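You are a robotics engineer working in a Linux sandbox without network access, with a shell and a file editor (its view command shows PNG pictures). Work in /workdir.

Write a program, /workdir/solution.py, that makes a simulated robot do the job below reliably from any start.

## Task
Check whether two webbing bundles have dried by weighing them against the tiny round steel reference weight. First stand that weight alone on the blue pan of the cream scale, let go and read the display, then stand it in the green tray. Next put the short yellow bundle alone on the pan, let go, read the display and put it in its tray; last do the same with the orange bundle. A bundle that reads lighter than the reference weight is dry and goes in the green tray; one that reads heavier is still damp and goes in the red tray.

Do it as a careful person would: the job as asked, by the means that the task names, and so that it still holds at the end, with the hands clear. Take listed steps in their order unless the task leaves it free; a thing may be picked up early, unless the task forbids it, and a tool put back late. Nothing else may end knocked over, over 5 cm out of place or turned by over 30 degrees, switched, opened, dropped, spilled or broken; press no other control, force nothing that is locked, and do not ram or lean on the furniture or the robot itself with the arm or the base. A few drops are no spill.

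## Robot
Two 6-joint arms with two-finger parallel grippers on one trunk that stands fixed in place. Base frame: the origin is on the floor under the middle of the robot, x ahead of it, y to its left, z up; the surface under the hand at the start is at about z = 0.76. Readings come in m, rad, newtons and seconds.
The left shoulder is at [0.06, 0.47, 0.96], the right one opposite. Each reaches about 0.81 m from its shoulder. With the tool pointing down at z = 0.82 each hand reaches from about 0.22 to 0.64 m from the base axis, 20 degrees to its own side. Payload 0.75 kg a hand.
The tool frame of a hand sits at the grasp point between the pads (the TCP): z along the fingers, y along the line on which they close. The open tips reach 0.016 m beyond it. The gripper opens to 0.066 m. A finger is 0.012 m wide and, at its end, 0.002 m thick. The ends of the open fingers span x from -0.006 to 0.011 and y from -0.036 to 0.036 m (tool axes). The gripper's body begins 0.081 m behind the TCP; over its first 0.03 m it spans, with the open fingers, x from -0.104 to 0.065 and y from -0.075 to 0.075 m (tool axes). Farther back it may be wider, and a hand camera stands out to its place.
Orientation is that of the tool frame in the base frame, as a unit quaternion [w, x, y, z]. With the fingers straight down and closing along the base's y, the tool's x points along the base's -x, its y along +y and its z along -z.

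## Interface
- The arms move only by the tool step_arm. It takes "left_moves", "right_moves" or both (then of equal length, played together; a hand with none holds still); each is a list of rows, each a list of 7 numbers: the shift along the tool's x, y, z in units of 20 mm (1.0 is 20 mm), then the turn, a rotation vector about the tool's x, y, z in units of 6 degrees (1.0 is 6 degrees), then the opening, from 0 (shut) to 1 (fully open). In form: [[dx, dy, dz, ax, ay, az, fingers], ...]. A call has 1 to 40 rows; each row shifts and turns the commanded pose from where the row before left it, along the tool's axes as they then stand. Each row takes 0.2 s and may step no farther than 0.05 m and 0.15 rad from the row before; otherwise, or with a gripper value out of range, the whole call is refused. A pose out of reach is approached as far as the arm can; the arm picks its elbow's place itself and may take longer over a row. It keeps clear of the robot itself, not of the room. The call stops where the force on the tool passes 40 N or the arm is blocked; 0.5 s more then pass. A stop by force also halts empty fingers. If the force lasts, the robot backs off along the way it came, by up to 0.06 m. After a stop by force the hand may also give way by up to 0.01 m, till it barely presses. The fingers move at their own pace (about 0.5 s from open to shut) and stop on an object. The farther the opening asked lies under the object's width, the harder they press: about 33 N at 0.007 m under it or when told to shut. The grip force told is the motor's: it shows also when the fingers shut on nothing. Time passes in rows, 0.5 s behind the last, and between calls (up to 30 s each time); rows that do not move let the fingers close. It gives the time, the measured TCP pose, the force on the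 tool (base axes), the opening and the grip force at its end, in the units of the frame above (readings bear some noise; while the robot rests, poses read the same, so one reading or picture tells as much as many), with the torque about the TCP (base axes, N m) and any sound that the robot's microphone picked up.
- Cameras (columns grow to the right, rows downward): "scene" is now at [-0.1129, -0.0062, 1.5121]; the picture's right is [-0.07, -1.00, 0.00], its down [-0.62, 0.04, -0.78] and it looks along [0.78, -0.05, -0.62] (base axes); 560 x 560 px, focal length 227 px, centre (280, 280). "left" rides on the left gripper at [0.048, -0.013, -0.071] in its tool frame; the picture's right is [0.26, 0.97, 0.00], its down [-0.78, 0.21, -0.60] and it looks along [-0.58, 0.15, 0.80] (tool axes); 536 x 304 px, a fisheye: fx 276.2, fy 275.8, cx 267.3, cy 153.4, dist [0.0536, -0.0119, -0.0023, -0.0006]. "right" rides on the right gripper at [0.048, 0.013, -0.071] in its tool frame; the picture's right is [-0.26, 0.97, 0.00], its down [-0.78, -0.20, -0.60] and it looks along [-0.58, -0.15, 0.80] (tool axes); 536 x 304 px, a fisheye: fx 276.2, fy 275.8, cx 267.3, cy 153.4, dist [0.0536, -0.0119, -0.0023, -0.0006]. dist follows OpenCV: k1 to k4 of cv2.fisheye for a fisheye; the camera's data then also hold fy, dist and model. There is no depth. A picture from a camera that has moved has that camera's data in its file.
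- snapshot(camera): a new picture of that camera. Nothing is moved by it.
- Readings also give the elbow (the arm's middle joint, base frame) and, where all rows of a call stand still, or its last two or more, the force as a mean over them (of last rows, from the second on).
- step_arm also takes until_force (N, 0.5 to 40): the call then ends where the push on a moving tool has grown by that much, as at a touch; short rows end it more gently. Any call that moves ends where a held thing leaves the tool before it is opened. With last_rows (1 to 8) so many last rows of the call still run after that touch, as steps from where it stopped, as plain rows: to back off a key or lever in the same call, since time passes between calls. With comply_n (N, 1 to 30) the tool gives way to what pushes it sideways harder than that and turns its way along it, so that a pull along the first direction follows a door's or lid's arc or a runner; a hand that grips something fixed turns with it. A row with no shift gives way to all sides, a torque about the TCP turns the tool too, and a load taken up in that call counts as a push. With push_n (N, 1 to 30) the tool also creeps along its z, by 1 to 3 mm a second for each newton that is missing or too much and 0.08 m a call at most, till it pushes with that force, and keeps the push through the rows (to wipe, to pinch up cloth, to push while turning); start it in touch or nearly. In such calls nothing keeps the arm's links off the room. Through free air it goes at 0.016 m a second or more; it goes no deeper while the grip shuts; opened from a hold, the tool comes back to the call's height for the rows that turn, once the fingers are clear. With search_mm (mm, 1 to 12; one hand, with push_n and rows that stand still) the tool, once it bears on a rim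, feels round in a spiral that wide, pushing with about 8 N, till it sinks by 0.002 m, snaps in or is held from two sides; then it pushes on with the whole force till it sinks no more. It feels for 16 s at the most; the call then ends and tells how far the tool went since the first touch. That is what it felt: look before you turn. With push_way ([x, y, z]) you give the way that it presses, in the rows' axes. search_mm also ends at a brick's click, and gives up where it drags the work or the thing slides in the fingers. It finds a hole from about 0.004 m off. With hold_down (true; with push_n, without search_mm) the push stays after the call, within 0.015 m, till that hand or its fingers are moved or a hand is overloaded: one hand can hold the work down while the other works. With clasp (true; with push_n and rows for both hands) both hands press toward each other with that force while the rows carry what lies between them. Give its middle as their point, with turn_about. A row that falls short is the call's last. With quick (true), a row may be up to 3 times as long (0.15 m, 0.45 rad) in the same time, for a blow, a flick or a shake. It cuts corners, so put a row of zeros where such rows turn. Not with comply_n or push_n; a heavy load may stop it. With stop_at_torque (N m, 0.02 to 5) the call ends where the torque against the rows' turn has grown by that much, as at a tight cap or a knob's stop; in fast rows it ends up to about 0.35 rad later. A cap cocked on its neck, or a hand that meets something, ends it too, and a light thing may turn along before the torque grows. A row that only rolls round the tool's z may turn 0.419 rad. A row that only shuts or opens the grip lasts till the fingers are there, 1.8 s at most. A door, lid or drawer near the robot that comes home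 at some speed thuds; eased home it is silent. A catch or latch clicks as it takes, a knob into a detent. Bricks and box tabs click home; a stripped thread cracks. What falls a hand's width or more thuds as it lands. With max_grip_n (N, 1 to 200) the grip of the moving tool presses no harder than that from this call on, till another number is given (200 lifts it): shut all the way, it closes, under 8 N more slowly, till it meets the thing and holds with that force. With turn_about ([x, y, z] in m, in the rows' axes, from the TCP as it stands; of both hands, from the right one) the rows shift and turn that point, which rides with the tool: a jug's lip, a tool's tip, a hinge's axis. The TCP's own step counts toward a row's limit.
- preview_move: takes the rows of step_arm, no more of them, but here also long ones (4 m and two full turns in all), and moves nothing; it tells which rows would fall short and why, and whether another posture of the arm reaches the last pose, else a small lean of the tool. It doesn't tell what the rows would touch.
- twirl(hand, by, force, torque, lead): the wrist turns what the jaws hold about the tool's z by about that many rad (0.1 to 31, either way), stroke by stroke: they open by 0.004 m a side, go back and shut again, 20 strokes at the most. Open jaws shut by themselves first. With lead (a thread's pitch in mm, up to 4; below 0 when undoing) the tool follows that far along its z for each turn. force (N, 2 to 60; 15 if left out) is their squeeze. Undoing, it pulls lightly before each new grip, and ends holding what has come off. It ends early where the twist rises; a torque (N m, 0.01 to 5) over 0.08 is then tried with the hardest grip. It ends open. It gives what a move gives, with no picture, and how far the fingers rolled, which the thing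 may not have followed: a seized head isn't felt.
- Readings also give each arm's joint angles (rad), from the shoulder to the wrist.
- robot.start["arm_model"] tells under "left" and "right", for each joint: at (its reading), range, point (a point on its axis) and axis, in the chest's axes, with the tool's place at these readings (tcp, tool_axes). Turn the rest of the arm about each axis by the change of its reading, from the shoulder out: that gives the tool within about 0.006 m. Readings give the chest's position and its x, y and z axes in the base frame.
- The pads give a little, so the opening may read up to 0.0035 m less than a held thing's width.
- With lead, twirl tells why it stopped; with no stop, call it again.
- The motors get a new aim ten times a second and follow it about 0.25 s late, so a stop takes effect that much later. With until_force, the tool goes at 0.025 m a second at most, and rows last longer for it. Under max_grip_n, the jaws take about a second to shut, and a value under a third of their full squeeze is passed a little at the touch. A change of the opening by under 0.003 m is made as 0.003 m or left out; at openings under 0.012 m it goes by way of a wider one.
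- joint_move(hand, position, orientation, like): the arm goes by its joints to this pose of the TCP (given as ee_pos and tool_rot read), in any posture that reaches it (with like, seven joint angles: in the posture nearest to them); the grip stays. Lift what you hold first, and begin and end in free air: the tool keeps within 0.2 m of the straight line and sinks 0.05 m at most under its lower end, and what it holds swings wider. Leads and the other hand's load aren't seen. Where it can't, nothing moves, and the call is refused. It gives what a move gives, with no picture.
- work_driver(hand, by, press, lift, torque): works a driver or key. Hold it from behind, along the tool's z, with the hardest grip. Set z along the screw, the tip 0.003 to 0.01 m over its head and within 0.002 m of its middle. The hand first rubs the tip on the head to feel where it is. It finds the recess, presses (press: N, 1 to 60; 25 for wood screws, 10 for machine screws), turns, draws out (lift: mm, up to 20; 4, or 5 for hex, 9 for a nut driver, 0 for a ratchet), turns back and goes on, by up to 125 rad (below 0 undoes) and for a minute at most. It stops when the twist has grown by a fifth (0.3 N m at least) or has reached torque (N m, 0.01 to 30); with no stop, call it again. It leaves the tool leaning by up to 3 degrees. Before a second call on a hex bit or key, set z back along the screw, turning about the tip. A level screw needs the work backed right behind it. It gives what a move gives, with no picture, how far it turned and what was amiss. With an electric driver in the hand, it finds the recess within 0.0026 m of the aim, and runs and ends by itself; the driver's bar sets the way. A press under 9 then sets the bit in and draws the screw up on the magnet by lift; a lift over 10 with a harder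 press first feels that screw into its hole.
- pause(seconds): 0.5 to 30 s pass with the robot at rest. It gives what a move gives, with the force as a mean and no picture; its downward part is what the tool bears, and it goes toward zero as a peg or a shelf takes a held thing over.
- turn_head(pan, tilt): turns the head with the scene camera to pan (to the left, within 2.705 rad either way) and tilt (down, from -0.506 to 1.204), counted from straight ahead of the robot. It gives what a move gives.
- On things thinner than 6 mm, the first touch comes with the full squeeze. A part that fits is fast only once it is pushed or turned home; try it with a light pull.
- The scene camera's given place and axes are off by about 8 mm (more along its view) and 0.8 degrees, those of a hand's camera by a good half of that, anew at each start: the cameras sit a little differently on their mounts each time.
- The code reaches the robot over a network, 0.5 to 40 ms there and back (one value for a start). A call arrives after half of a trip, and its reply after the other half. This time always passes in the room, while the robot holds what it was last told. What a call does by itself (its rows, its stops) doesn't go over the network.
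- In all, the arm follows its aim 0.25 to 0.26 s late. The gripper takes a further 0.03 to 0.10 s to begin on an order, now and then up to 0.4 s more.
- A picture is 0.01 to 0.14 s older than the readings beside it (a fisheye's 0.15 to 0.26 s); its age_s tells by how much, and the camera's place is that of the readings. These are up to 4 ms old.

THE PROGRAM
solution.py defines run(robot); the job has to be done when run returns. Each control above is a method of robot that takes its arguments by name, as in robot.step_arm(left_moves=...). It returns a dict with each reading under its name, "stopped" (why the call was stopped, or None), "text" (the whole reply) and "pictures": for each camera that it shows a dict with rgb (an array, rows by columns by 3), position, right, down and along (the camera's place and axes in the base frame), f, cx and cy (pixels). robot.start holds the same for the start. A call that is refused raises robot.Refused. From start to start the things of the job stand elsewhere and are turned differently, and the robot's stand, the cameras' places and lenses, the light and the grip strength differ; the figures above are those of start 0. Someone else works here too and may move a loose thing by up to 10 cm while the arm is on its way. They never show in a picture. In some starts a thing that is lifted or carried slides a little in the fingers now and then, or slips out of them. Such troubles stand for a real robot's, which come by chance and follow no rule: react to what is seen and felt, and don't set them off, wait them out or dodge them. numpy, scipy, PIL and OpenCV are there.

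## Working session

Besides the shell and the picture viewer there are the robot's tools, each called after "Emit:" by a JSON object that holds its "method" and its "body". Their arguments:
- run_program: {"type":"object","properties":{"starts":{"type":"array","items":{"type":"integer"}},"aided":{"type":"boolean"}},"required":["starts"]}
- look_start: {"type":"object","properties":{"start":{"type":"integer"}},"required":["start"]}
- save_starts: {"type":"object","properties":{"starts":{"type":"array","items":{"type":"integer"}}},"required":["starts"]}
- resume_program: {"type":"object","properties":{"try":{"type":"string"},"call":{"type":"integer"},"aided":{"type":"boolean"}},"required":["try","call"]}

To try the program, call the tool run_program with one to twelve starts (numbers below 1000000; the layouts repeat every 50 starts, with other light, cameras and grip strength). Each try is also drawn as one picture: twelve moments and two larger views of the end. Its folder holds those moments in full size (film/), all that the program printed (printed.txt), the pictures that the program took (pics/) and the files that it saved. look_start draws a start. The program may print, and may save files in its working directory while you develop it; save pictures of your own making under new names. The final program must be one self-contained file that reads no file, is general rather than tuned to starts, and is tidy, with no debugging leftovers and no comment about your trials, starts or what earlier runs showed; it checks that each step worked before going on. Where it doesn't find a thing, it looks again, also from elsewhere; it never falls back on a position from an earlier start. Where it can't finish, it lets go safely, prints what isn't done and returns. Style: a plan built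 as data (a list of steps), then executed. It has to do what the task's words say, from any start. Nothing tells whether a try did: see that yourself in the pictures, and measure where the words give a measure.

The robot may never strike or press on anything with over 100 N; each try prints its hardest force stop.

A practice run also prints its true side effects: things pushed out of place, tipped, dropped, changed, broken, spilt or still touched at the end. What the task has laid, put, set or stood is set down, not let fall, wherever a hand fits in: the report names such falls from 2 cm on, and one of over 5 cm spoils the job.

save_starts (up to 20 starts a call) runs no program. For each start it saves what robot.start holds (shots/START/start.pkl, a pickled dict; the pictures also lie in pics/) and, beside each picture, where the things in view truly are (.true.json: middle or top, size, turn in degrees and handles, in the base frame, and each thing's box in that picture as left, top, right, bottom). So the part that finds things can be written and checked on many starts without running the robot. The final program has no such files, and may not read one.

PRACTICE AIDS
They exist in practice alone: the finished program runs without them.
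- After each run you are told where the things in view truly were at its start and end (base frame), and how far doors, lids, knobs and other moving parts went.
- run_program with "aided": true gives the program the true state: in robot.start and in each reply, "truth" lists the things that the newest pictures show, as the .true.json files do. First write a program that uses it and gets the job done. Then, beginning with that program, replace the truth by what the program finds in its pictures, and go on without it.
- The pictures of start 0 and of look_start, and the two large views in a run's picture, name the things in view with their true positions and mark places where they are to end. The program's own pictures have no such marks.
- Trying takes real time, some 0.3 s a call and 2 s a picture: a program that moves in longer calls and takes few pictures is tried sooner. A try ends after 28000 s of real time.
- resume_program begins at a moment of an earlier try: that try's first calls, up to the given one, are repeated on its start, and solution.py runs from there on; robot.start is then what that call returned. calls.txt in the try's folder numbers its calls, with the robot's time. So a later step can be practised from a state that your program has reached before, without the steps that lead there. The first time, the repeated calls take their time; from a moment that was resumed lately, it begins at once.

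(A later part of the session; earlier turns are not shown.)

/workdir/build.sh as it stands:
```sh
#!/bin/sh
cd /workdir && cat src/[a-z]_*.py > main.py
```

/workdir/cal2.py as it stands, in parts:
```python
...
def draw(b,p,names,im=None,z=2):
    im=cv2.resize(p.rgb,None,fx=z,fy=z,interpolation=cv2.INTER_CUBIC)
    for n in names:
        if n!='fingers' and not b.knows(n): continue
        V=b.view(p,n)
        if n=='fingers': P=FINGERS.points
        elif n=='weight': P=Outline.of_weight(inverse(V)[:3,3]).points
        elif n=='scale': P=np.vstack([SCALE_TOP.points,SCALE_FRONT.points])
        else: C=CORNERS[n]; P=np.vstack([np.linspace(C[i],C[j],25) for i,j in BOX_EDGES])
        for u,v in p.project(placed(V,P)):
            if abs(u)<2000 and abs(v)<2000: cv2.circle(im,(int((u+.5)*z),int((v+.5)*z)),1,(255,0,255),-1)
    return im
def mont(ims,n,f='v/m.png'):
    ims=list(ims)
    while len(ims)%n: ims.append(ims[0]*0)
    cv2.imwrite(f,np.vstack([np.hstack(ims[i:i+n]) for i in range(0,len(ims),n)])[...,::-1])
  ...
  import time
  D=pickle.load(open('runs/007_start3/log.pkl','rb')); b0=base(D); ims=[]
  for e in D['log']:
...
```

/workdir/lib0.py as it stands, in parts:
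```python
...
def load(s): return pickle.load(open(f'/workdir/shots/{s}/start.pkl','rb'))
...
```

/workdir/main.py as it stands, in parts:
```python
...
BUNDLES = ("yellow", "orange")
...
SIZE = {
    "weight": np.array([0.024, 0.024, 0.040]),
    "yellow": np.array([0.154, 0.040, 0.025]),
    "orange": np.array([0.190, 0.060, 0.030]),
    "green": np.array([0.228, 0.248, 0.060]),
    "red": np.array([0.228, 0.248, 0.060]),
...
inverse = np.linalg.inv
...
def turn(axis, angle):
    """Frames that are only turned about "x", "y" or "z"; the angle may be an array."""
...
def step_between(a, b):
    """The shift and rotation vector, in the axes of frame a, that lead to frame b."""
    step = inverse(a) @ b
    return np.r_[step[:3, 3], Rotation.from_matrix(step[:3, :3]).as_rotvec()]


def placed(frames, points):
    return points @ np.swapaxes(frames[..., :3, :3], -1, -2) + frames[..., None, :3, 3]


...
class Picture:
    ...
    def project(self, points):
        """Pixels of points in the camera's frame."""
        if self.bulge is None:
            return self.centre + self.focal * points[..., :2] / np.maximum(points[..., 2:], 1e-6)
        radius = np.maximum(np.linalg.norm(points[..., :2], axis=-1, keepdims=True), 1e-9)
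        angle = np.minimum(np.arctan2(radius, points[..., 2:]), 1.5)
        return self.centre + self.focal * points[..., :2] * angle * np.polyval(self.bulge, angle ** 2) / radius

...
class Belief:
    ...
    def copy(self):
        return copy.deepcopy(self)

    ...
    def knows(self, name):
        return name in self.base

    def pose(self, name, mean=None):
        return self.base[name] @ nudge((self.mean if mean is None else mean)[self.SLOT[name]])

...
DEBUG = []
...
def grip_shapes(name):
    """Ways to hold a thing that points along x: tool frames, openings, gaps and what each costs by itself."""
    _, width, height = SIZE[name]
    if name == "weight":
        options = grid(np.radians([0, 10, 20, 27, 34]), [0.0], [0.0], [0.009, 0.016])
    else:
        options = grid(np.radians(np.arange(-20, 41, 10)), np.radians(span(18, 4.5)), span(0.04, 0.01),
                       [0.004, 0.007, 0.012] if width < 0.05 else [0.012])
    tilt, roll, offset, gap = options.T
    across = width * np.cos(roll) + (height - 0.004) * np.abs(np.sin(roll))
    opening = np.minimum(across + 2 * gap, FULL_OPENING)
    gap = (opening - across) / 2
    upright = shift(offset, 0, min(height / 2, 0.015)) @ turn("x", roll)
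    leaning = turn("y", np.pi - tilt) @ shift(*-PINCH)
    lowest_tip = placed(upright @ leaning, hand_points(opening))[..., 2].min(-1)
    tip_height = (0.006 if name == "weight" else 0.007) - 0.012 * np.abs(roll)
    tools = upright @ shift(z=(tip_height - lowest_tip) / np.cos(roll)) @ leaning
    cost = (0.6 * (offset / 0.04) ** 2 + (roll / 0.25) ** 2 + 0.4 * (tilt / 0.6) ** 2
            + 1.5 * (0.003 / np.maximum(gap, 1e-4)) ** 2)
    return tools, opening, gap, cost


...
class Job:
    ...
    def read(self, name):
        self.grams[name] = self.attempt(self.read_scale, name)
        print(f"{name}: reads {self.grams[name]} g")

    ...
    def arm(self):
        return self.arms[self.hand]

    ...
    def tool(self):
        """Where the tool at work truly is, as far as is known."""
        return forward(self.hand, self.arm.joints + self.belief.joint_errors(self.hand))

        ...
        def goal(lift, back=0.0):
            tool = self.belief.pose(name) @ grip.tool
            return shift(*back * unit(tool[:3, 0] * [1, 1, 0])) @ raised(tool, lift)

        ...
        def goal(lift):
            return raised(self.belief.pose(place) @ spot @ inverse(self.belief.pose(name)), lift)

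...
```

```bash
  for s in map(int,sys.argv[1:]):
    b,cr=world(s); print(s)
    for n,pl in [('weight','scale'),('weight','green'),('yellow','scale'),('yellow','green'),('orange','scale'),('orange','red')]: step(b,cr,n,pl)
E
python3 t_plan.py 0 9 14 33 30
```

```text
0
   wei sca r [ 0.365 -0.494  0.785] hd  60 tilt 20 roll  0 op56 gap16 clr 39 off -0 q3 2.37 -> [ 0.506 -0.054  0.889] hd  60 tilt 20 roll  0 c0.0 clr60 q3 1.00 0.1s
   wei gre r [ 0.506 -0.054  0.889] hd  45 tilt 20 roll  0 op56 gap16 clr 60 off -0 q3 1.03 -> [ 0.45  -0.207  0.789] hd  90 tilt 20 roll  0 c0.0 clr33 q3 1.73 0.1s
   yel sca r [ 0.436 -0.454  0.791] hd -13 tilt 10 roll 18 op59 gap7 clr  9 off 39 q3 2.17 -> [ 0.526 -0.06   0.895] hd  -3 tilt 10 roll 18 c0.6 clr49 q3 0.90 0.5s
   yel gre r [ 0.563 -0.056  0.894] hd  -5 tilt 30 roll  9 op66 gap12 clr 49 off  2 q3 0.91 -> [ 0.46  -0.309  0.794] hd -50 tilt 30 roll  9 c0.7 clr20 q3 2.00 1.2s
   ora sca l [0.349 0.346 0.786] hd  88 tilt-20 roll -4 op66 gap2 clr  4 off 26 q3 2.38 -> [0.52  0.083 0.89 ] hd  88 tilt-20 roll -4 c0.0 clr60 q3 0.98 0.2s
   ora red l [0.521 0.049 0.89 ] hd -90 tilt 30 roll  0 op66 gap3 clr 60 off -8 q3 0.88 -> [0.533 0.322 0.79 ] hd -90 tilt 30 roll  0 c0.1 clr28 q3 1.53 0.2s
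9
   wei sca r [ 0.397 -0.5    0.785] hd  60 tilt 20 roll  0 op56 gap16 clr 59 off -0 q3 2.24 -> [ 0.506 -0.055  0.889] hd  60 tilt 20 roll  0 c0.0 clr60 q3 1.01 0.1s
   wei gre r [ 0.506 -0.055  0.889] hd  45 tilt 20 roll  0 op56 gap16 clr 60 off -0 q3 1.04 -> [ 0.45  -0.207  0.789] hd  90 tilt 20 roll  0 c0.0 clr33 q3 1.73 0.1s
   yel sca r [ 0.503 -0.456  0.79 ] hd  89 tilt-19 roll-18 op66 gap11 clr  7 off-36 q3 1.95 -> [ 0.529 -0.047  0.894] hd 174 tilt-19 roll-18 c0.3 clr57 q3 1.03 0.4s
   yel gre r [ 0.553 -0.044  0.894] hd  -5 tilt 30 roll  9 op66 gap12 clr 60 off-12 q3 0.89 -> [ 0.416 -0.277  0.794] hd 100 tilt 30 roll  9 c1.0 clr25 q3 1.80 1.5s
   ora sca l [0.313 0.425 0.784] hd  91 tilt-20 roll  0 op66 gap3 clr 37 off-36 q3 2.48 -> [0.521 0.092 0.888] hd  90 tilt-20 roll  0 c0.2 clr60 q3 0.92 0.2s
   ora red l [0.521 0.048 0.89 ] hd -90 tilt 30 roll  0 op66 gap3 clr 60 off  8 q3 0.87 -> [0.533 0.322 0.79 ] hd -90 tilt 30 roll  0 c0.1 clr28 q3 1.53 0.2s
14
   wei sca r [ 0.34  -0.388  0.786] hd  90 tilt 27 roll  0 op56 gap16 clr 15 off -0 q3 2.38 -> [ 0.505 -0.006  0.89 ] hd  45 tilt 27 roll  0 c0.2 clr60 q3 0.96 0.1s
   wei gre r [ 0.505 -0.006  0.89 ] hd  45 tilt 27 roll  0 op56 gap16 clr 60 off -0 q3 0.96 -> [ 0.424 -0.159  0.79 ] hd 105 tilt 27 roll  0 c0.0 clr28 q3 1.68 0.1s
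   yel sca r [ 0.436 -0.404  0.791] hd -13 tilt 10 roll 18 op59 gap7 clr  9 off 39 q3 2.18 -> [ 0.512 -0.024  0.895] hd  -3 tilt 10 roll 18 c3.8 clr49 q3 0.78 0.5s
   yel gre r [ 0.548 -0.023  0.895] hd  -8 tilt 29 roll 14 op66 gap11 clr 36 off  2 q3 0.87 -> [ 0.466 -0.22   0.795] hd  52 tilt 29 roll 14 c0.5 clr21 q3 1.82 2.1s
   ora sca l [0.34  0.449 0.784] hd  94 tilt-20 roll  0 op66 gap3 clr 11 off-16 q3 2.38 -> [0.521 0.122 0.888] hd  90 tilt-20 roll  0 c0.0 clr60 q3 1.05 0.1s
   ora red l [0.521 0.106 0.89 ] hd -90 tilt 20 roll  0 op66 gap3 clr 60 off -1 q3 0.98 -> [0.507 0.381 0.79 ] hd -90 tilt 20 roll  0 c0.1 clr34 q3 1.68 0.1s
33
   wei sca r [ 0.443 -0.538  0.785] hd -45 tilt 10 roll  0 op56 gap16 clr 20 off  1 q3 2.06 -> [ 0.507 -0.104  0.889] hd  45 tilt 10 roll  0 c0.0 clr60 q3 1.00 0.1s
   wei gre r [ 0.507 -0.104  0.889] hd  45 tilt 10 roll  0 op56 gap16 clr 60 off  1 q3 1.00 -> [ 0.423 -0.404  0.789] hd -90 tilt 10 roll  0 c0.0 clr30 q3 1.99 0.1s
   yel sca r [ 0.5   -0.583  0.79 ] hd -92 tilt-19 roll 18 op66 gap11 clr 12 off 36 q3 1.85 -> [ 0.545 -0.072  0.894] hd -84 tilt-19 roll 18 c0.0 clr60 q3 1.06 0.4s
   yel gre r [ 0.548 -0.048  0.893] hd  95 tilt 30 roll -9 op57 gap7 clr 60 off 12 q3 0.87 -> [ 0.456 -0.334  0.793] hd -40 tilt 30 roll -9 c0.3 clr24 q3 1.84 1.0s
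   ora sca l [0.328 0.35  0.786] hd -80 tilt 30 roll  0 op66 gap3 clr 25 off 32 q3 2.48 -> [0.548 0.075 0.89 ] hd  -0 tilt 30 roll  0 c0.3 clr60 q3 0.95 0.2s
   ora red l [0.596 0.075 0.89 ] hd  -0 tilt 40 roll  0 op66 gap3 clr 60 off-16 q3 0.85 -> [0.533 0.264 0.79 ] hd -90 tilt 40 roll  0 c0.4 clr19 q3 1.51 0.2s
30
   wei sca r [ 0.318 -0.436  0.785] hd  90 tilt 20 roll  0 op56 gap16 clr 24 off -0 q3 2.45 -> [ 0.506 -0.041  0.889] hd  45 tilt 20 roll  0 c0.1 clr60 q3 0.96 0.1s
   wei gre r [ 0.506 -0.041  0.889] hd  45 tilt 20 roll  0 op56 gap16 clr 60 off -0 q3 0.96 -> [ 0.45  -0.207  0.789] hd  90 tilt 20 roll  0 c0.0 clr33 q3 1.73 0.1s
   yel sca r [ 0.446 -0.456  0.791] hd -13 tilt 10 roll 18 op59 gap7 clr 10 off 29 q3 2.13 -> [ 0.536 -0.061  0.895] hd  -3 tilt 10 roll 18 c1.1 clr46 q3 0.83 0.4s
   yel gre r [ 0.553 -0.057  0.894] hd  -5 tilt 30 roll  9 op66 gap12 clr 50 off 12 q3 0.98 -> [ 0.416 -0.277  0.794] hd 100 tilt 30 roll  9 c0.8 clr25 q3 1.80 1.3s
   ora sca l [0.356 0.389 0.788] hd -90 tilt 10 roll  4 op66 gap2 clr -0 off-39 q3 2.36 -> [0.52  0.095 0.892] hd -91 tilt 10 roll  4 c0.7 clr60 q3 0.84 0.1s
   ora red l [0.521 0.048 0.89 ] hd -90 tilt 30 roll  0 op66 gap3 clr 60 off  8 q3 0.87 -> [0.533 0.322 0.79 ] hd -90 tilt 30 roll  0 c0.1 clr28 q3 1.53 0.2s
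```

```bash
cd /workdir && python3 - <<'E'
s=open('src/f_plan.py').read()
s=s.replace('''    cost = (0.6 * (offset / 0.04) ** 2 + (roll / 0.25) ** 2 + 0.4 * (tilt / 0.6) ** 2
''','''    cost = ((offset * width / 0.0014) ** 2 + (roll / 0.25) ** 2 + (roll / 0.27) ** 6 + 0.4 * (tilt / 0.6) ** 2
''')
open('src/f_plan.py','w').write(s)
E
./build.sh
cat > devlog.py <<'E'
import main, pickle, copy, time, traceback, numpy as np
from main import *
np.set_printoptions(suppress=True,precision=3,linewidth=200)
def descr(T):
    x=-T[:3,0]; h=np.arctan2(x[1],x[0]); l=(turn('z',-h)@T)[:3,2]
    return '%s h%.0f t%.0f r%.0f'%(T[:3,3],np.degrees(h),np.degrees(np.arctan2(l[0],-l[2])),np.degrees(np.arcsin(T[2,1])))
def bare(p):
    q=copy.copy(p); q.__dict__={k:v for k,v in p.__dict__.items() if k not in('smooth','hsv','_gradients','edge_field')}; return q
def I(v): return '['+' '.join('%.1f'%x for x in v)+']'
class Spy:
    def __init__(s,r): s.r=r; s.n=0; s.last=r.start; s.truth=r.start.get('truth'); s.reading=r.start
    def __getattr__(s,k):
        f=getattr(s.r,k)
        if k in('start','Refused'): return f
        def g(**kw):
            s.n+=1; out=f(**kw); s.last=out
            if 'left_ee_pos' in out: s.reading=out
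            if k=='snapshot': s.truth=out.get('truth')
            if k in('step_arm','joint_move'):
                extra=[l for l in out['text'].split('\n') if any(w in l.lower() for w in('sound','heard','thud','reach','stop','slid','slip'))]
                if out['stopped'] or extra: print('   !!',s.n,out['stopped'],extra)
            return out
        return g
def true_of(T,n):
    for t in T or []:
        if n=='weight' and t['name']=='check weight' or t['name']=='webbing bundle' and n in BUNDLES and abs(t['size'][0]-SIZE[n][0])<1e-3 and t['size'][2]<.035: return t
def run(robot,job_class=None):
    spy=Spy(robot); log=[]; J=main.Job
    def wrap(name,after=None,before=None):
        f=getattr(J,name); f=getattr(f,'orig',f)
        def g(self,*a,**k):
            c=before(self,*a,**k) if before else None
            try: r=f(self,*a,**k)
            except Setback: 
                if name in('move','travel'): after(self,None,c,*a,**k)
                raise
            if after: after(self,r,c,*a,**k)
            return r
        g.orig=f; setattr(J,name,g)
    def moved(tag):
        def f(self,r,c,goal,*a,**k):
            d=step_between(goal,self.tool); w=(self.tool[:3,3]-goal[:3,3])*1e3
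            print(' #%d %s %s %s err %s rot %s F%s op%.1f'%(spy.n,self.hand[0],tag,descr(goal),I(w),I(np.degrees(d[3:])),I(spy.reading[self.hand+'_contact_force']),self.arm.opening*1e3))
        return f
    wrap('move',moved('move')); wrap('travel',moved('trav'))
    def snapped(self,p,c,cam): log.append(dict(n=spy.n,p=bare(p),b0=self.belief.copy(),truth=spy.truth,held=self.held,name=None,ok=None,b=None,crates=self.crates,t=spy.reading['time']))
    wrap('snapshot',snapped)
    def pre(self,name,*a,**k):
        main.DEBUG.clear(); return (self.tool,self.belief.pose(name),time.process_time())
    def looked(self,r,c,name,*a,**k):
        e=log[-1]; e.update(name=name,ok=r is not None,b=self.belief.copy()); P=self.belief.pose(name); s=''
        if self.held==name: rel=step_between(c[1],P); P=self.tool@P
        else: rel=step_between(inverse(c[0])@c[1],inverse(self.tool)@P)
        t=true_of(spy.truth,name)
        if t: s='true-err %s z%.3f'%(I((placed(P,(SIZE[name]*[0,0,.5])[None])[0]-t['centre'])*1e3),t['centre'][2])+('' if name=='weight' else ' %.1f'%((np.degrees(np.arctan2(P[1,0],P[0,0]))-t['yaw']+90)%180-90))
        print(' #%d   look%d %s %s change %s %s %s %s %.1fs'%(spy.n,len(log)-1,name,'ok' if r else 'FAIL',I(rel[:3]*1e3),I(np.degrees(rel[3:])),s,main.DEBUG[-2:] or '',time.process_time()-c[2]))
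    wrap('look',looked,pre)
    wrap('choose_grip',lambda self,g,c,name,*a: print(' grip',name,g.hand,descr(self.belief.pose(name)@g.tool),'op%.0f gap%.0f off%.0f'%(g.opening*1e3,g.gap*1e3,g.tool[0,3]*1e3)))
    def surveyed(self,r,c):
        print(' survey',{n:I(self.belief.pose(n)[:2,3]*1e3) for n in SIZE if self.belief.knows(n)},[(I((p[:2,3]-s[:2]/2)*1e3),I((p[:2,3]+s[:2]/2)*1e3)) for p,s in self.crates])
    wrap('survey',surveyed)
    wrap('let_go',lambda self,r,c,*a: print(' #%d let go'%spy.n,descr(self.tool),'thing',(self.tool@c)[:3,3],'tilt %.1f'%np.degrees(np.arccos(min(1,(self.tool@c)[2,2])))),lambda self,*a:self.belief.pose(self.held))
    try: main.run(spy)
    finally: pickle.dump(log,open('log.pkl','wb')); print('calls',spy.n,'pictures',len(log),'time',spy.reading['time'])
E
cat > solution.py <<'E'
import sys
sys.path.insert(0, '/workdir')
import devlog
def run(robot):
    devlog.run(robot)
E
cp solution.py dev_solution.py
cat > show.py <<'E'
# show.py RUN i j k ... : montage of logged looks with the belief drawn in
from cal2 import *
import sys,glob
run=sorted(glob.glob(f'runs/*{sys.argv[1]}'))[-1]; L=pickle.load(open(run+'/log.pkl','rb')); ims=[]
ids=[]
for a in sys.argv[2:]: ids+=list(range(int(a.split('-')[0]),int(a.split('-')[-1])+1))
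z=2 if len(ids)<=4 else 1
for i in ids:
    e=L[i]; p=e['p']; b=e['b'] or (L[i+1]['b0'] if i+1<len(L) else e['b0'])
    names=[n for n in SIZE if b.knows(n) and (b.holder[n] in(None,p.camera))]
    im=draw(b,p,names,z=2)
    if z==1: im=cv2.resize(im,None,fx=.6,fy=.6,interpolation=cv2.INTER_AREA)
    if p.camera=='scene': H,W=(608,1072) if z==2 else (365,643); im=cv2.resize(im[im.shape[0]//5:im.shape[0]//5+im.shape[1]*H//W],(W,H))
    cv2.putText(im,f"{i} {e['name']} {e['ok']}",(4,20),0,.7,(255,0,0),2); ims.append(im)
mont(ims,2 if z==2 else 3)
E
python3 - <<'E'
import re
s=open('/workdir/cal2.py').read()
s=s.replace("for u,v in p.project(placed(V,P)):","Q=placed(V,P)\n        for u,v in p.project(Q[Q[:,2]>0.01]):")
open('/workdir/cal2.py','w').write(s)
E
python3 t_plan.py 0 9 | cut -c1-100
```

```text
0
   wei sca r [ 0.365 -0.494  0.785] hd  60 tilt 20 roll  0 op56 gap16 clr 39 off -0 q3 2.37 -> [ 0.5
   wei gre r [ 0.506 -0.054  0.889] hd  45 tilt 20 roll  0 op56 gap16 clr 60 off -0 q3 1.03 -> [ 0.4
   yel sca r [ 0.464 -0.457  0.79 ] hd -15 tilt 19 roll 14 op58 gap7 clr  8 off 11 q3 2.19 -> [ 0.55
   yel gre r [ 0.563 -0.056  0.894] hd  -5 tilt 30 roll  9 op66 gap12 clr 49 off  2 q3 0.91 -> [ 0.4
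   ora sca l [0.349 0.336 0.786] hd  88 tilt-20 roll -4 op66 gap2 clr  4 off 16 q3 2.37 -> [0.52  0.
   ora red l [0.521 0.059 0.89 ] hd -90 tilt 30 roll  0 op66 gap3 clr 60 off  2 q3 0.93 -> [0.547 0.
9
   wei sca r [ 0.397 -0.5    0.785] hd  60 tilt 20 roll  0 op56 gap16 clr 59 off -0 q3 2.24 -> [ 0.5
   wei gre r [ 0.506 -0.055  0.889] hd  45 tilt 20 roll  0 op56 gap16 clr 60 off -0 q3 1.04 -> [ 0.4
   yel sca r [ 0.504 -0.466  0.79 ] hd  89 tilt-19 roll-18 op66 gap11 clr  6 off-26 q3 1.96 -> [ 0.5
   yel gre r [ 0.571 -0.042  0.892] hd  -4 tilt 40 roll  4 op66 gap12 clr 60 off  6 q3 0.88 -> [ 0.4
   ora sca l [0.314 0.391 0.786] hd -89 tilt 30 roll  0 op66 gap3 clr 26 off -2 q3 2.48 -> [0.521 0.
   ora red l [0.521 0.058 0.89 ] hd -90 tilt 30 roll  0 op66 gap3 clr 60 off -2 q3 0.93 -> [0.547 0.
```

Emit:
{"method": "run_program", "body": {"starts": [0], "aided": true}}

```text
start 0: the program ran to its end; ended at 550 s after 307 calls; force stops 0; side effects: none; picture: runs/008_start0/film.png
truly, at the start (base frame, m): check weight middle [0.365, -0.493, 0.78], turned 110.0 degrees; counting scale pan top [0.58, 0.043, 0.864], turned -90.0 degrees; green pass tray top [0.45, -0.28, 0.764], turned 90.0 degrees; webbing bundle middle [0.475, -0.455, 0.772], turned 170.0 degrees; webbing bundle middle [0.35, 0.32, 0.775], turned 90.0 degrees; red reject tray top [0.52, 0.33, 0.764], turned 90.0 degrees; counting scale tare button middle [0.383, -0.047, 0.829], slid to -0.0 (shut 0.0, open 0.004); counting scale middle [0.525, 0.043, 0.812], turned -90.0 degrees; pass tray middle [0.45, -0.28, 0.79], turned 90.0 degrees
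truly, at the end (base frame, m): check weight middle [0.469, -0.204, 0.784], turned -69.0 degrees; counting scale pan top [0.58, 0.043, 0.864], turned -90.0 degrees; green pass tray top [0.452, -0.279, 0.764], turned 90.0 degrees; webbing bundle middle [0.426, -0.266, 0.776], turned -60.0 degrees; webbing bundle middle [0.547, 0.328, 0.779], turned 90.0 degrees; red reject tray top [0.522, 0.329, 0.764], turned 90.0 degrees; pass tray middle [0.452, -0.279, 0.79], turned 90.0 degrees; reject tray middle [0.522, 0.329, 0.79], turned 90.0 degrees
truly, parts that move: counting scale tare button slides from 0 (shut) to 4 (open) mm: -0 at the start, -0 to -0 on the way, -0 at the end
AIL change [0.0 0.0 0.0] [-0.0 0.0 0.0] true-err [41.8 -455.7 -4.0] z0.784 [(0.02, 0.11, 6.5, np.float64(0.5)), (0.14, 0.37, 11.8, np.float64(0.65))] 0.5s
 #280 r trav [ 0.486 -0.669  0.87 ] h30 t0 r0 err [0.3 0.3 3.8] rot [0.3 -0.2 -0.2] F[-10.3 6.5 -2.5] op65.8
 #281   look86 weight FAIL change [0.0 0.0 0.0] [0.0 -0.0 -0.0] true-err [41.8 -455.7 -4.0] z0.784 [(0.02, 0.09, 1.0, np.float64(0.175)), (0.14, 0.39, 7.6, np.float64(0.65))] 0.6s
 #282 r trav [ 0.27 -0.42  1.08] h-0 t0 r0 err [-0.1 0.6 6.4] rot [-0.3 -1.3 0.1] F[3.8 1.1 1.0] op65.8
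setback: weight is not to be seen
 #283 r move [ 0.27  -0.419  1.116] h-0 t1 r0 err [-0.6 -0.1 2.6] rot [-0.2 -0.3 0.0] F[-8.6 -1.5 -11.7] op65.8
 #285 r trav [ 0.27 -0.42  1.08] h-0 t0 r0 err [-0.2 -0.1 5.3] rot [-0.3 -0.7 0.2] F[9.5 1.0 6.4] op65.8
 #292 r trav [ 0.488 -0.706  0.864] h-30 t10 r0 err [1.0 1.4 7.3] rot [0.0 -0.4 -0.2] F[-10.5 5.4 -0.6] op65.8
 #293   look89 weight FAIL change [0.0 0.0 0.0] [0.0 0.0 -0.0] true-err [51.3 -525.6 -4.0] z0.784 [(0.02, 0.11, 7.4, np.float64(0.525)), (0.14, 0.32, 8.6, np.float64(0.45))] 0.6s
 #294 r trav [ 0.494 -0.732  0.87 ] h15 t0 r0 err [1.1 0.4 2.7] rot [-0.0 -0.5 0.2] F[-5.4 4.0 -2.1] op65.8
 #295   look90 weight FAIL change [-0.0 0.0 0.0] [-0.0 0.0 -0.0] true-err [51.3 -525.6 -4.0] z0.784 [(0.02, 0.1, 8.2, np.float64(0.525)), (0.14, 0.39, 10.3, np.float64(0.65))] 0.5s
 #296 r trav [ 0.27 -0.42  1.08] h-0 t0 r0 err [-0.5 -1.3 6.5] rot [-0.4 -1.4 0.2] F[7.7 0.3 5.5] op65.8
 #300 r trav [ 0.479 -0.64   0.864] h-30 t10 r0 err [1.1 -0.1 5.4] rot [-0.2 -0.6 0.1] F[-2.6 2.2 1.8] op65.8
 #301   look92 weight FAIL change [0.0 -0.0 0.0] [0.0 0.0 0.0] true-err [43.1 -460.2 -4.0] z0.784 [(0.02, 0.1, 7.3, np.float64(0.55)), (0.14, 0.34, 7.2, np.float64(0.575))] 0.5s
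 #302 r trav [ 0.486 -0.667  0.87 ] h15 t0 r0 err [1.1 0.4 3.7] rot [0.1 -0.4 0.3] F[-7.7 2.6 -4.0] op65.8
 #303   look93 weight FAIL change [0.0 -0.0 0.0] [-0.0 -0.0 0.0] true-err [43.1 -460.2 -4.0] z0.784 [(0.02, 0.08, 6.6, np.float64(0.175)), (0.14, 0.39, 10.5, np.float64(0.55))] 0.6s
 #304 r trav [ 0.27 -0.42  1.08] h-0 t0 r0 err [0.8 -0.3 6.0] rot [-0.1 -1.3 -0.1] F[7.8 -0.2 3.4] op65.8
setback: weight is not to be seen
 #305 r move [ 0.271 -0.42   1.116] h0 t1 r0 err [-0.3 0.1 2.7] rot [-0.2 -0.5 0.0] F[-9.6 -2.0 -11.7] op65.8
Stopped: weight is not to be seen. Not done: finish
 #307 r trav [ 0.27 -0.42  1.08] h-0 t0 r0 err [-0.8 0.7 3.4] rot [-0.1 -0.6 -0.1] F[9.6 3.6 6.8] op65.8
calls 307 pictures 94 time 550.5
```

```bash
cd /workdir && sed -e 's/np.float64//g' runs/008_start0/printed.txt | cut -c1-190 | head -150
```

```text
 #6 l trav [0.373 0.345 0.963] h-15 t10 r0 err [0.1 -0.6 5.6] rot [-0.1 -0.9 -0.2] F[3.6 0.3 3.5] op66.1
 #8 l trav [0.27 0.42 1.08] h-0 t0 r0 err [-2.8 0.2 2.0] rot [0.2 -0.6 0.1] F[-1.3 -1.1 -5.5] op66.1
 #9 r trav [ 0.328 -0.322  0.962] h30 t10 r0 err [0.8 -0.2 5.8] rot [0.0 -0.8 0.1] F[4.4 1.4 3.5] op66.1
 survey {'yellow': '[481.8 -459.7]', 'orange': '[345.0 317.0]', 'green': '[451.4 -280.4]', 'red': '[513.3 331.8]', 'scale': '[522.0 43.2]'} [('[568.3 -723.5]', '[753.5 -146.3]')]
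 #11 r trav [ 0.27 -0.42  1.08] h-0 t0 r0 err [-2.2 -0.8 0.4] rot [-0.0 -0.8 -0.2] F[1.2 1.5 -1.9] op66.1
 #15 r trav [ 0.338 -0.48   0.87 ] h-0 t0 r0 err [2.3 0.3 5.9] rot [0.1 -1.0 -0.2] F[1.7 0.7 3.9] op66.1
 #16   look4 weight ok change [1.5 -10.2 -0.0] [-1.3 -0.1 0.0] true-err [0.9 3.8 -0.0] z0.780 [(0.02, 0.61, 4.0, (0.9))] 0.2s
 #18   look5 weight ok change [-0.0 -0.1 0.5] [-0.3 -0.0 -0.0] true-err [1.0 4.5 -0.0] z0.780 [(0.02, 0.57, 3.9, (0.9))] 0.1s
 grip weight right [ 0.366 -0.489  0.785] h60 t20 r0 op56 gap16 off-0
 #19 r trav [ 0.351 -0.526  0.864] h75 t10 r0 err [1.1 -1.1 2.4] rot [0.6 0.3 -0.1] F[1.0 1.7 -2.9] op66.1
 #20   look6 weight ok change [2.6 -3.9 0.3] [0.2 -0.8 0.5] true-err [0.5 4.0 -0.2] z0.780 [(0.02, 0.66, 5.0, (0.95))] 0.2s
 #22   look7 weight ok change [-0.0 0.1 -0.3] [-0.0 -0.0 -0.0] true-err [0.4 3.9 -0.2] z0.780 [(0.02, 0.66, 3.3, (0.95))] 0.2s
 grip weight right [ 0.365 -0.49   0.785] h60 t20 r0 op56 gap16 off-0
 #23 r trav [ 0.353 -0.511  0.871] h60 t20 r0 err [2.4 -1.7 3.8] rot [0.7 0.2 -0.6] F[2.8 0.0 -1.5] op66.1
 #25   look8 weight ok change [0.9 -0.4 -0.0] [-0.0 -0.0 -0.2] true-err [0.8 3.5 -0.2] z0.780 [(0.02, 0.72, 3.5, (0.975))] 0.1s
 #26 r move [ 0.365 -0.49   0.841] h60 t20 r0 err [0.7 0.4 1.4] rot [0.5 0.1 -0.1] F[2.7 -1.7 7.8] op56.0
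 #27   look9 weight FAIL change [0.0 0.0 0.0] [-0.0 -0.0 -0.0] true-err [31.8 87.5 -0.2] z0.780 [(0.02, 0.14, 7.1, (0.4))] 0.1s
setback: weight is no longer where it was
 #28 r move [ 0.366 -0.49   0.92 ] h60 t20 r-0 err [0.1 -1.2 4.7] rot [1.0 0.0 -0.1] F[2.3 -2.5 -9.0] op56.0
 grip weight right [ 0.365 -0.49   0.785] h60 t20 r0 op56 gap16 off-0
 #30 r trav [ 0.351 -0.527  0.864] h75 t10 r0 err [1.9 -0.9 3.9] rot [0.7 -0.0 -0.1] F[0.6 -0.2 1.0] op56.0
 #32   look10 weight FAIL change [-0.4 0.8 -0.4] [0.0 0.0 -0.0] true-err [31.8 87.5 -0.2] z0.780 [(0.02, 0.08, 4.5, (0.275)), (0.14, 0.38, 7.5, (0.775))] 0.4s
 #33 r trav [ 0.375 -0.514  0.87 ] h120 t0 r0 err [-0.5 -1.1 0.2] rot [0.2 -0.0 0.3] F[1.9 -0.5 -3.2] op66.1
 #34   look11 weight FAIL change [-0.1 0.3 -0.0] [-0.1 -0.1 -0.3] true-err [31.4 87.3 -0.2] z0.780 [(0.02, 0.07, 3.4, (0.25)), (0.14, 0.37, 6.4, (0.65))] 0.5s
 #35 r trav [ 0.27 -0.42  1.08] h-0 t0 r0 err [-1.5 -1.2 2.1] rot [-0.1 -0.7 -0.1] F[2.8 -0.3 1.9] op66.1
 #39 r trav [ 0.304 -0.552  0.87 ] h-15 t0 r0 err [2.8 0.8 5.1] rot [0.0 -0.6 0.2] F[2.4 -1.8 1.2] op66.1
 #40   look13 weight ok change [6.7 -11.3 -3.4] [0.5 0.6 0.1] true-err [0.3 2.8 -0.0] z0.780 [(0.02, 0.6, 5.4, (0.95))] 0.1s
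 #42   look14 weight ok change [0.1 -0.2 -0.7] [0.0 0.7 0.5] true-err [2.8 2.4 -0.0] z0.780 [(0.02, 0.52, 3.6, (0.9))] 0.1s
 grip weight right [ 0.337 -0.574  0.785] h-90 t20 r-0 op56 gap16 off0
 #43 r trav [ 0.337 -0.549  0.871] h-90 t20 r-0 err [0.2 -0.7 1.7] rot [-0.0 0.1 0.5] F[-2.5 -0.6 -5.4] op66.1
 #45   look15 weight ok change [-0.3 10.6 -8.7] [1.7 -0.1 -4.9] true-err [1.5 1.6 -0.0] z0.780 [(0.02, 0.51, 10.0, (0.8))] 0.1s
 #46 r move [ 0.336 -0.575  0.841] h-94 t20 r-0 err [0.4 0.4 0.6] rot [-0.3 0.2 -0.0] F[2.9 0.7 6.7] op56.0
 #47   look16 weight ok change [-1.2 -7.1 9.1] [0.7 -0.5 -5.7] true-err [8.5 2.3 -0.0] z0.780 [(0.02, 0.71, 20.5, (0.95))] 0.1s
 #48 r move [ 0.343 -0.574  0.826] h-95 t20 r-0 err [-0.1 -0.0 -0.5] rot [0.2 0.1 0.3] F[-11.6 3.5 4.4] op56.0
 #49   look17 weight ok change [-0.3 -0.0 0.1] [-0.1 -0.3 0.1] true-err [7.9 2.2 -0.0] z0.780 [(0.02, 0.61, 2.8, (0.875))] 0.1s
 #50 r move [ 0.342 -0.574  0.81 ] h-95 t20 r-0 err [0.4 -1.1 -0.5] rot [0.2 0.1 0.5] F[3.4 -0.9 6.6] op56.0
 #51 r move [ 0.342 -0.574  0.785] h-95 t20 r-0 err [2.0 -0.7 -0.2] rot [0.0 -0.0 0.3] F[4.6 -1.2 6.8] op56.0
 #53 r move [ 0.344 -0.575  0.815] h-95 t20 r0 err [2.0 0.7 3.9] rot [-0.7 0.1 0.0] F[1.8 0.7 -11.5] op22.9
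 #54   look18 weight ok change [2.4 3.1 0.4] [-1.0 -0.0 -0.0] true-err [8.7 5.1 1.2] z0.813 [(0.008, 0.61, 4.0, (0.825))] 0.0s
 #55 r trav [ 0.505 -0.048  0.923] h30 t19 r0 err [0.5 -3.6 -2.6] rot [0.3 0.6 0.3] F[0.2 0.5 0.3] op22.9
 #56   look19 weight ok change [0.7 0.4 -0.2] [1.0 -1.5 0.1] true-err [-7.0 8.6 -0.3] z0.915 [(0.008, 0.53, 3.7, (0.825))] 0.1s
 #57 r move [ 0.505 -0.048  0.909] h31 t20 r-1 err [0.7 -2.6 -2.7] rot [0.3 0.6 0.2] F[18.9 17.2 1.6] op22.9
 #64 let go [ 0.507 -0.049  0.888] h30 t20 r-2 thing [ 0.504 -0.05   0.864] tilt 0.2
 #66 r move [ 0.507 -0.049  0.939] h30 t20 r-2 err [0.4 -0.4 -8.3] rot [0.2 0.8 -0.0] F[4.9 4.4 -6.4] op56.0
 #67   look20 weight ok change [-2.6 -1.6 -0.3] [-0.0 0.2 -0.2] true-err [-6.2 9.9 0.0] z0.884 [(0.02, 0.73, 3.3, (0.95))] 0.1s
weight: set down, scale
 #68 r trav [0.34  0.041 0.933] h60 t20 r0 err [1.0 -1.7 -4.9] rot [0.5 0.6 0.2] F[3.7 3.5 6.6] op56.0
 #71   look21 scale ok change [1.8 4.9 -5.2] [-0.3 -0.2 0.0]   0.5s
 #73   look22 scale ok change [0.8 1.3 -1.1] [0.2 -0.1 0.2]   0.5s
weight: reads 100 g
 grip weight right [ 0.503 -0.051  0.889] h45 t20 r-0 op56 gap16 off-0
 #74 r trav [ 0.463 -0.085  0.96 ] h45 t20 r0 err [-0.5 1.5 -1.5] rot [0.3 0.1 -0.2] F[11.4 11.1 2.4] op65.8
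 #75   look23 weight ok change [-2.8 1.8 4.5] [0.1 0.2 -0.5] true-err [-7.7 9.5 0.1] z0.884 [(0.02, 0.66, 5.3, (0.975))] 0.2s
 #77   look24 weight ok change [0.2 0.5 0.6] [-0.1 -0.0 0.0] true-err [-7.9 9.6 0.1] z0.884 [(0.02, 0.65, 3.9, (0.925))] 0.2s
 grip weight right [ 0.503 -0.051  0.89 ] h45 t20 r-0 op56 gap16 off-0
 #78 r trav [ 0.485 -0.068  0.976] h45 t20 r-0 err [-2.1 -1.0 -0.9] rot [0.1 0.1 -0.1] F[-11.3 -11.2 -6.5] op65.8
 #80   look25 weight ok change [-0.7 0.8 1.0] [0.1 0.2 -0.2] true-err [-7.7 9.5 0.1] z0.884 [(0.02, 0.67, 2.5, (0.975))] 0.1s
 #81 r move [ 0.503 -0.051  0.946] h45 t20 r-0 err [-0.1 -1.2 -4.2] rot [0.2 0.4 0.1] F[-21.2 -21.1 -4.9] op56.0
 #82   look26 weight ok change [0.6 -0.0 -0.1] [-0.1 0.2 -0.1] true-err [-7.6 9.5 0.1] z0.884 [(0.02, 0.69, 2.8, (0.95))] 0.1s
 #83 r move [ 0.503 -0.051  0.931] h45 t20 r-0 err [0.2 0.6 -0.3] rot [0.0 0.2 0.0] F[4.7 2.9 6.6] op56.0
 #84   look27 weight ok change [0.1 0.2 -0.1] [0.1 0.1 0.0] true-err [-7.4 9.5 0.1] z0.884 [(0.02, 0.65, 4.0, (0.95))] 0.1s
 #85 r move [ 0.503 -0.051  0.915] h45 t20 r-0 err [0.1 0.4 0.1] rot [-0.1 0.0 0.1] F[4.0 3.9 7.7] op56.0
 #86 r move [ 0.503 -0.051  0.89 ] h45 t20 r-0 err [0.1 0.3 -1.8] rot [-0.1 0.0 0.1] F[4.4 3.6 5.3] op56.0
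 #88 r move [ 0.503 -0.05   0.917] h45 t20 r-0 err [-0.6 -1.0 -5.2] rot [0.1 0.8 0.2] F[-0.4 -0.5 -11.3] op22.9
 #89   look28 weight ok change [1.7 1.5 0.6] [0.1 -1.2 0.0] true-err [-9.0 8.9 0.4] z0.909 [(0.008, 0.58, 4.8, (0.875))] 0.0s
 #90 r trav [ 0.46  -0.197  0.877] h92 t20 r-1 err [-0.6 -1.1 -1.5] rot [-0.1 0.4 -0.3] F[3.8 3.0 5.9] op22.9
 #91   look29 weight ok change [-0.1 0.4 0.1] [0.3 0.1 0.1] true-err [-5.9 8.2 1.1] z0.874 [(0.008, 0.66, 5.2, (0.875))] 0.1s
 #92 r move [ 0.46  -0.197  0.806] h92 t20 r-1 err [1.0 -0.2 -0.0] rot [0.4 0.2 -0.1] F[4.0 2.5 4.5] op22.9
 #99 let go [ 0.462 -0.196  0.788] h92 t20 r-2 thing [ 0.462 -0.197  0.766] tilt 0.7
 #101 r move [ 0.463 -0.196  0.838] h92 t20 r-2 err [2.2 0.2 5.0] rot [0.7 -0.0 -0.4] F[0.9 0.5 -9.5] op56.0
 #102   look30 weight ok change [-1.0 -1.4 0.9] [0.2 0.2 0.1] true-err [-5.3 8.7 0.0] z0.784 [(0.02, 0.84, 2.1, (1.0))] 0.1s
weight: set down, green
 grip yellow right [ 0.462 -0.452  0.79 ] h-14 t20 r13 op58 gap7 off11
 #103 r trav [ 0.386 -0.481  0.89 ] h30 t10 r0 err [2.1 1.5 2.7] rot [0.3 -0.8 0.1] F[12.8 -1.8 -0.9] op56.0
 #105   look31 yellow ok change [-0.8 1.3 0.7] [0.7 0.1 -0.4] true-err [-2.0 6.4 0.7] z0.772 0.8  0.1s
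 #107   look32 yellow ok change [0.2 0.2 0.4] [0.2 0.1 -0.0] true-err [-2.3 6.5 0.8] z0.772 0.8  0.1s
 grip yellow right [ 0.462 -0.451  0.791] h-14 t20 r13 op58 gap7 off11
 #108 r trav [ 0.437 -0.445  0.863] h-14 t20 r13 err [0.2 0.2 4.8] rot [-0.2 -0.4 0.0] F[-6.4 1.8 -0.6] op65.8
 #110   look33 yellow ok change [-2.7 2.7 -0.8] [0.3 0.2 0.0] true-err [-2.5 7.1 0.7] z0.772 0.9  0.1s
 #111 r move [ 0.461 -0.45   0.833] h-14 t20 r13 err [2.0 0.9 3.1] rot [-0.3 -0.5 0.2] F[-11.0 1.5 4.8] op58.0
 #112   look34 yellow ok change [-0.1 0.6 -0.2] [0.1 0.0 -0.0] true-err [-2.6 7.1 0.7] z0.772 0.9  0.0s
 #113 r move [ 0.461 -0.45   0.818] h-14 t20 r13 err [-0.7 -1.0 -0.2] rot [0.1 0.1 -0.1] F[-1.0 -0.6 5.2] op58.0
 #114   look35 yellow ok change [0.6 2.1 -1.1] [0.2 0.0 0.1] true-err [-2.5 6.8 0.8] z0.772 1.0  0.0s
 #115 r move [ 0.461 -0.451  0.802] h-14 t20 r13 err [0.6 -0.1 0.7] rot [-0.1 -0.2 0.1] F[1.6 -0.1 6.3] op58.0
 #116 r move [ 0.461 -0.451  0.791] h-14 t20 r13 err [0.7 -0.4 0.8] rot [0.1 -0.2 0.2] F[3.3 -1.3 6.7] op58.0
 #118 r move [ 0.462 -0.451  0.82 ] h-14 t20 r14 err [0.5 0.9 4.0] rot [-0.4 -0.6 -0.3] F[-0.9 1.5 -11.5] op38.9
 #119   look36 yellow ok change [-2.0 2.0 -2.6] [-0.5 1.4 0.0] true-err [-1.4 7.5 -2.6] z0.807 0.2  0.0s
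 #120 r trav [ 0.534 -0.047  0.932] h-5 t18 r13 err [-1.6 0.1 -1.2] rot [-0.0 0.3 0.4] F[-5.2 -5.7 -1.6] op38.9
 #121   look37 yellow ok change [-2.3 -0.0 -0.2] [-0.0 0.3 0.1] true-err [-10.9 16.8 11.8] z0.912 2.1  0.1s
 #122 r move [ 0.532 -0.047  0.917] h-5 t18 r13 err [-1.7 0.6 -2.2] rot [0.0 0.2 0.1] F[3.6 4.6 5.8] op38.9
 #127 let go [ 0.532 -0.045  0.908] h-5 t18 r14 thing [ 0.546 -0.042  0.876] tilt 1.1
 #129 r move [ 0.53  -0.046  0.944] h-5 t18 r14 err [-1.8 0.9 -4.5] rot [-0.1 0.7 0.0] F[-0.3 0.8 -7.8] op57.7
 #130   look38 yellow ok change [2.6 -0.6 15.0] [-1.3 -0.5 -0.2] true-err [-9.1 16.0 0.5] z0.876 1.8  0.1s
yellow: set down, scale
 #131 r trav [0.341 0.045 0.933] h60 t20 r0 err [1.9 -0.5 -0.9] rot [0.1 -0.2 0.4] F[3.0 4.9 5.3] op57.7
 #134   look39 scale ok change [-6.8 9.6 -4.9] [0.2 0.1 0.8]   0.6s
 #136   look40 scale ok change [0.5 1.1 -1.2] [0.2 0.0 0.1]   0.6s
yellow: reads 72 g
 grip yellow right [ 0.535 -0.045  0.892] h-3 t30 r5 op66 gap12 off12
 #137 r trav [ 0.436 -0.057  0.977] h15 t20 r0 err [-0.7 1.4 -0.6] rot [-0.4 0.1 -0.1] F[12.3 15.9 4.5] op65.8
 #138   look41 yellow ok change [-2.6 8.5 4.3] [-0.1 1.1 -1.1] true-err [-9.6 12.0 0.5] z0.876 2.2  0.1s
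 #140   look42 yellow ok change [0.9 0.1 1.1] [-0.1 -0.2 0.0] true-err [-9.7 11.8 0.6] z0.876 2.1  0.1s
 grip yellow right [ 0.534 -0.05   0.892] h-3 t30 r5 op66 gap12 off12
 #141 r trav [ 0.509 -0.048  0.963] h-3 t30 r5 err [-2.7 0.6 2.9] rot [-0.5 0.3 0.0] F[-2.5 -1.6 -1.1] op65.8
 #142   look43 yellow ok change [1.1 2.2 2.6] [0.5 -0.2 0.1] true-err [-9.6 11.7 0.6] z0.876 2.1  0.1s
 #143 r move [ 0.534 -0.05   0.933] h-3 t30 r5 err [-1.2 -2.6 -2.2] rot [0.3 0.5 -0.2] F[-20.7 -20.9 -3.0] op65.8
 #144   look44 yellow ok change [-0.6 0.9 0.0] [-0.0 -0.1 -0.1] true-err [-9.6 11.7 0.6] z0.876 2.0  0.0s
 #145 r move [ 0.534 -0.05   0.918] h-3 t30 r5 err [-1.4 -0.1 -1.7] rot [0.1 0.4 -0.1] F[2.0 2.4 5.7] op65.8
 #146   look45 yellow ok change [0.2 0.1 -0.3] [-0.1 -0.2 -0.2] true-err [-9.5 11.8 0.6] z0.876 2.0  0.0s
 #147 r move [ 0.534 -0.049  0.902] h-3 t30 r5 err [0.1 0.8 -0.6] rot [0.0 0.3 0.1] F[3.5 5.0 6.5] op65.8
 #148 r move [ 0.534 -0.049  0.892] h-3 t30 r5 err [0.7 0.4 0.2] rot [0.2 0.1 0.2] F[4.5 4.0 5.4] op65.8
 #150 r move [ 0.535 -0.048  0.922] h-3 t30 r5 err [-0.3 0.3 -2.3] rot [0.0 0.2 0.2] F[-1.1 -2.2 -9.9] op37.1
 #151   look46 yellow ok change [-1.5 -0.3 -1.8] [-1.4 1.0 0.3] true-err [-8.6 11.0 -1.7] z0.904 2.1  0.0s
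 #153 r trav [ 0.426 -0.266  0.884] h119 t29 r4 err [1.9 0.4 0.3] rot [0.1 0.5 -0.3] F[3.4 2.0 5.1] op37.1
 #154   look47 yellow ok change [-1.9 -0.1 0.1] [-1.0 0.1 -0.2] true-err [-5.4 12.2 -0.4] z0.869 0.9  0.1s
 #155 r move [ 0.426 -0.268  0.814] h119 t29 r3 err [0.7 0.2 -0.5] rot [-0.3 0.3 -0.1] F[5.0 0.5 5.0] op37.1
 #163 let go [ 0.428 -0.266  0.793] h120 t29 r2 thing [ 0.421 -0.254  0.763] tilt 0.4
 #165 r move [ 0.428 -0.266  0.828] h120 t29 r2 err [3.5 0.2 4.9] rot [0.8 0.3 -0.7] F[-2.0 0.5 -9.5] op65.8
 #166   look48 yellow ok change [-1.0 -0.2 -0.3] [0.1 -0.1 -0.2] true-err [-5.9 12.0 0.5] z0.776 1.8  0.1s
yellow: set down, green
 grip orange left [0.342 0.335 0.786] h88 t-20 r-5 op66 gap2 off6
 #167 r trav [ 0.27 -0.42  1.08] h-0 t0 r0 err [-1.9 -0.8 5.4] rot [-0.4 -1.2 0.0] F[0.2 1.8 -0.5] op65.8
 #168 l trav [0.273 0.288 0.931] h15 t0 r0 err [2.2 -0.6 5.7] rot [0.8 -0.4 -0.2] F[0.3 0.6 0.3] op66.1
 #169   look49 orange ok change [3.7 -3.3 5.3] [0.3 -0.1 -0.4] true-err [-5.8 10.2 0.1] z0.775 0.1  0.1s
 #171   look50 orange ok change [0.2 0.5 0.8] [0.2 -0.0 0.2] true-err [-5.7 10.3 0.1] z0.775 0.3  0.1s
 grip orange left [0.343 0.337 0.786] h89 t-20 r-5 op66 gap2 off6
 #172 l trav [0.343 0.312 0.862] h89 t-20 r-5 err [1.1 -1.0 3.4] rot [0.6 -0.0 0.3] F[5.1 -2.6 -0.4] op66.1
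 #173   look51 orange ok change [-2.2 5.6 -6.3] [1.0 -0.1 -0.3] true-err [-5.5 10.7 0.0] z0.775 -0.0  0.1s
 #174 l move [0.344 0.337 0.832] h88 t-20 r-4 err [1.0 -0.0 1.3] rot [0.3 0.2 -0.2] F[2.0 -1.5 8.6] op66.1
 #175   look52 orange ok change [-0.2 0.9 -1.1] [0.2 -0.1 -0.0] true-err [-5.6 10.6 0.0] z0.775 -0.0  0.0s
 #176 l move [0.344 0.337 0.817] h88 t-20 r-5 err [1.1 0.6 0.5] rot [0.2 -0.1 0.3] F[2.0 0.5 7.5] op66.1
 #177   look53 orange ok change [0.0 -0.2 0.2] [-0.1 -0.1 0.0] true-err [-5.5 10.5 0.0] z0.775 0.0  0.0s
 #178 l move [0.344 0.337 0.801] h88 t-20 r-5 err [-0.1 0.3 0.6] rot [0.1 0.1 0.2] F[4.4 -1.0 7.3] op66.1
 #179 l move [0.344 0.337 0.786] h88 t-20 r-5 err [-1.0 0.1 -0.6] rot [-0.1 -0.2 -0.0] F[2.9 0.7 7.2] op66.1
 #181 l move [0.343 0.337 0.815] h88 t-20 r-4 err [1.3 0.3 3.2] rot [0.5 0.0 0.2] F[-0.6 0.2 -14.5] op56.0
 #182   look54 orange ok change [0.1 1.0 -4.1] [-0.8 -0.7 -0.1] true-err [-6.3 10.6 -4.9] z0.809 -0.1  0.0s
 #183 l trav [0.515 0.074 0.928] h89 t-20 r-4 err [-1.8 2.0 -2.6] rot [-0.3 -0.3 0.1] F[-11.4 9.1 -2.1] op56.0
 #184   look55 orange ok change [0.0 0.2 -0.6] [-0.1 -0.1 -0.1] true-err [1.9 14.8 0.6] z0.910 1.0  0.1s
 #185 l move [0.516 0.075 0.914] h89 t-21 r-4 err [-2.1 2.3 -7.9] rot [-0.7 -0.6 0.2] F[2.5 -2.6 4.9] op56.0
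 #191 let go [0.516 0.075 0.894] h89 t-21 r-4 thing [0.516 0.068 0.865] tilt 0.4
 #193 l move [0.516 0.075 0.934] h89 t-21 r-4 err [-1.3 0.8 -9.2] rot [-0.7 -0.5 -0.2] F[-0.1 0.6 -8.1] op65.8
 #194   look56 orange ok change [0.9 -1.0 5.3] [-0.8 -0.6 0.5] true-err [1.9 14.9 0.0] z0.879 1.2  0.1s
orange: set down, scale
 #195 l trav [0.347 0.119 0.94 ] h-45 t10 r0 err [1.0 -2.1 0.3] rot [0.2 -0.2 -0.6] F[2.3 -4.2 -1.5] op65.8
 #197   look57 scale ok change [15.0 -2.3 -7.1] [-0.5 -1.1 1.1]   0.6s
 #199   look58 scale ok change [0.9 -1.3 -1.7] [-0.1 -0.1 -0.0]   0.6s
orange: reads 160 g
 grip orange left [0.514 0.061 0.891] h-90 t30 r0 op66 gap3 off-8
 #200 l trav [0.493 0.173 1.019] h-90 t10 r0 err [-0.4 -0.0 6.1] rot [-0.6 -0.2 -0.2] F[-13.0 7.8 -5.6] op65.8
 #201   look59 orange ok change [0.8 18.7 18.8] [0.5 -0.4 -1.2] true-err [-3.5 16.5 0.0] z0.879 -0.1  0.2s
```

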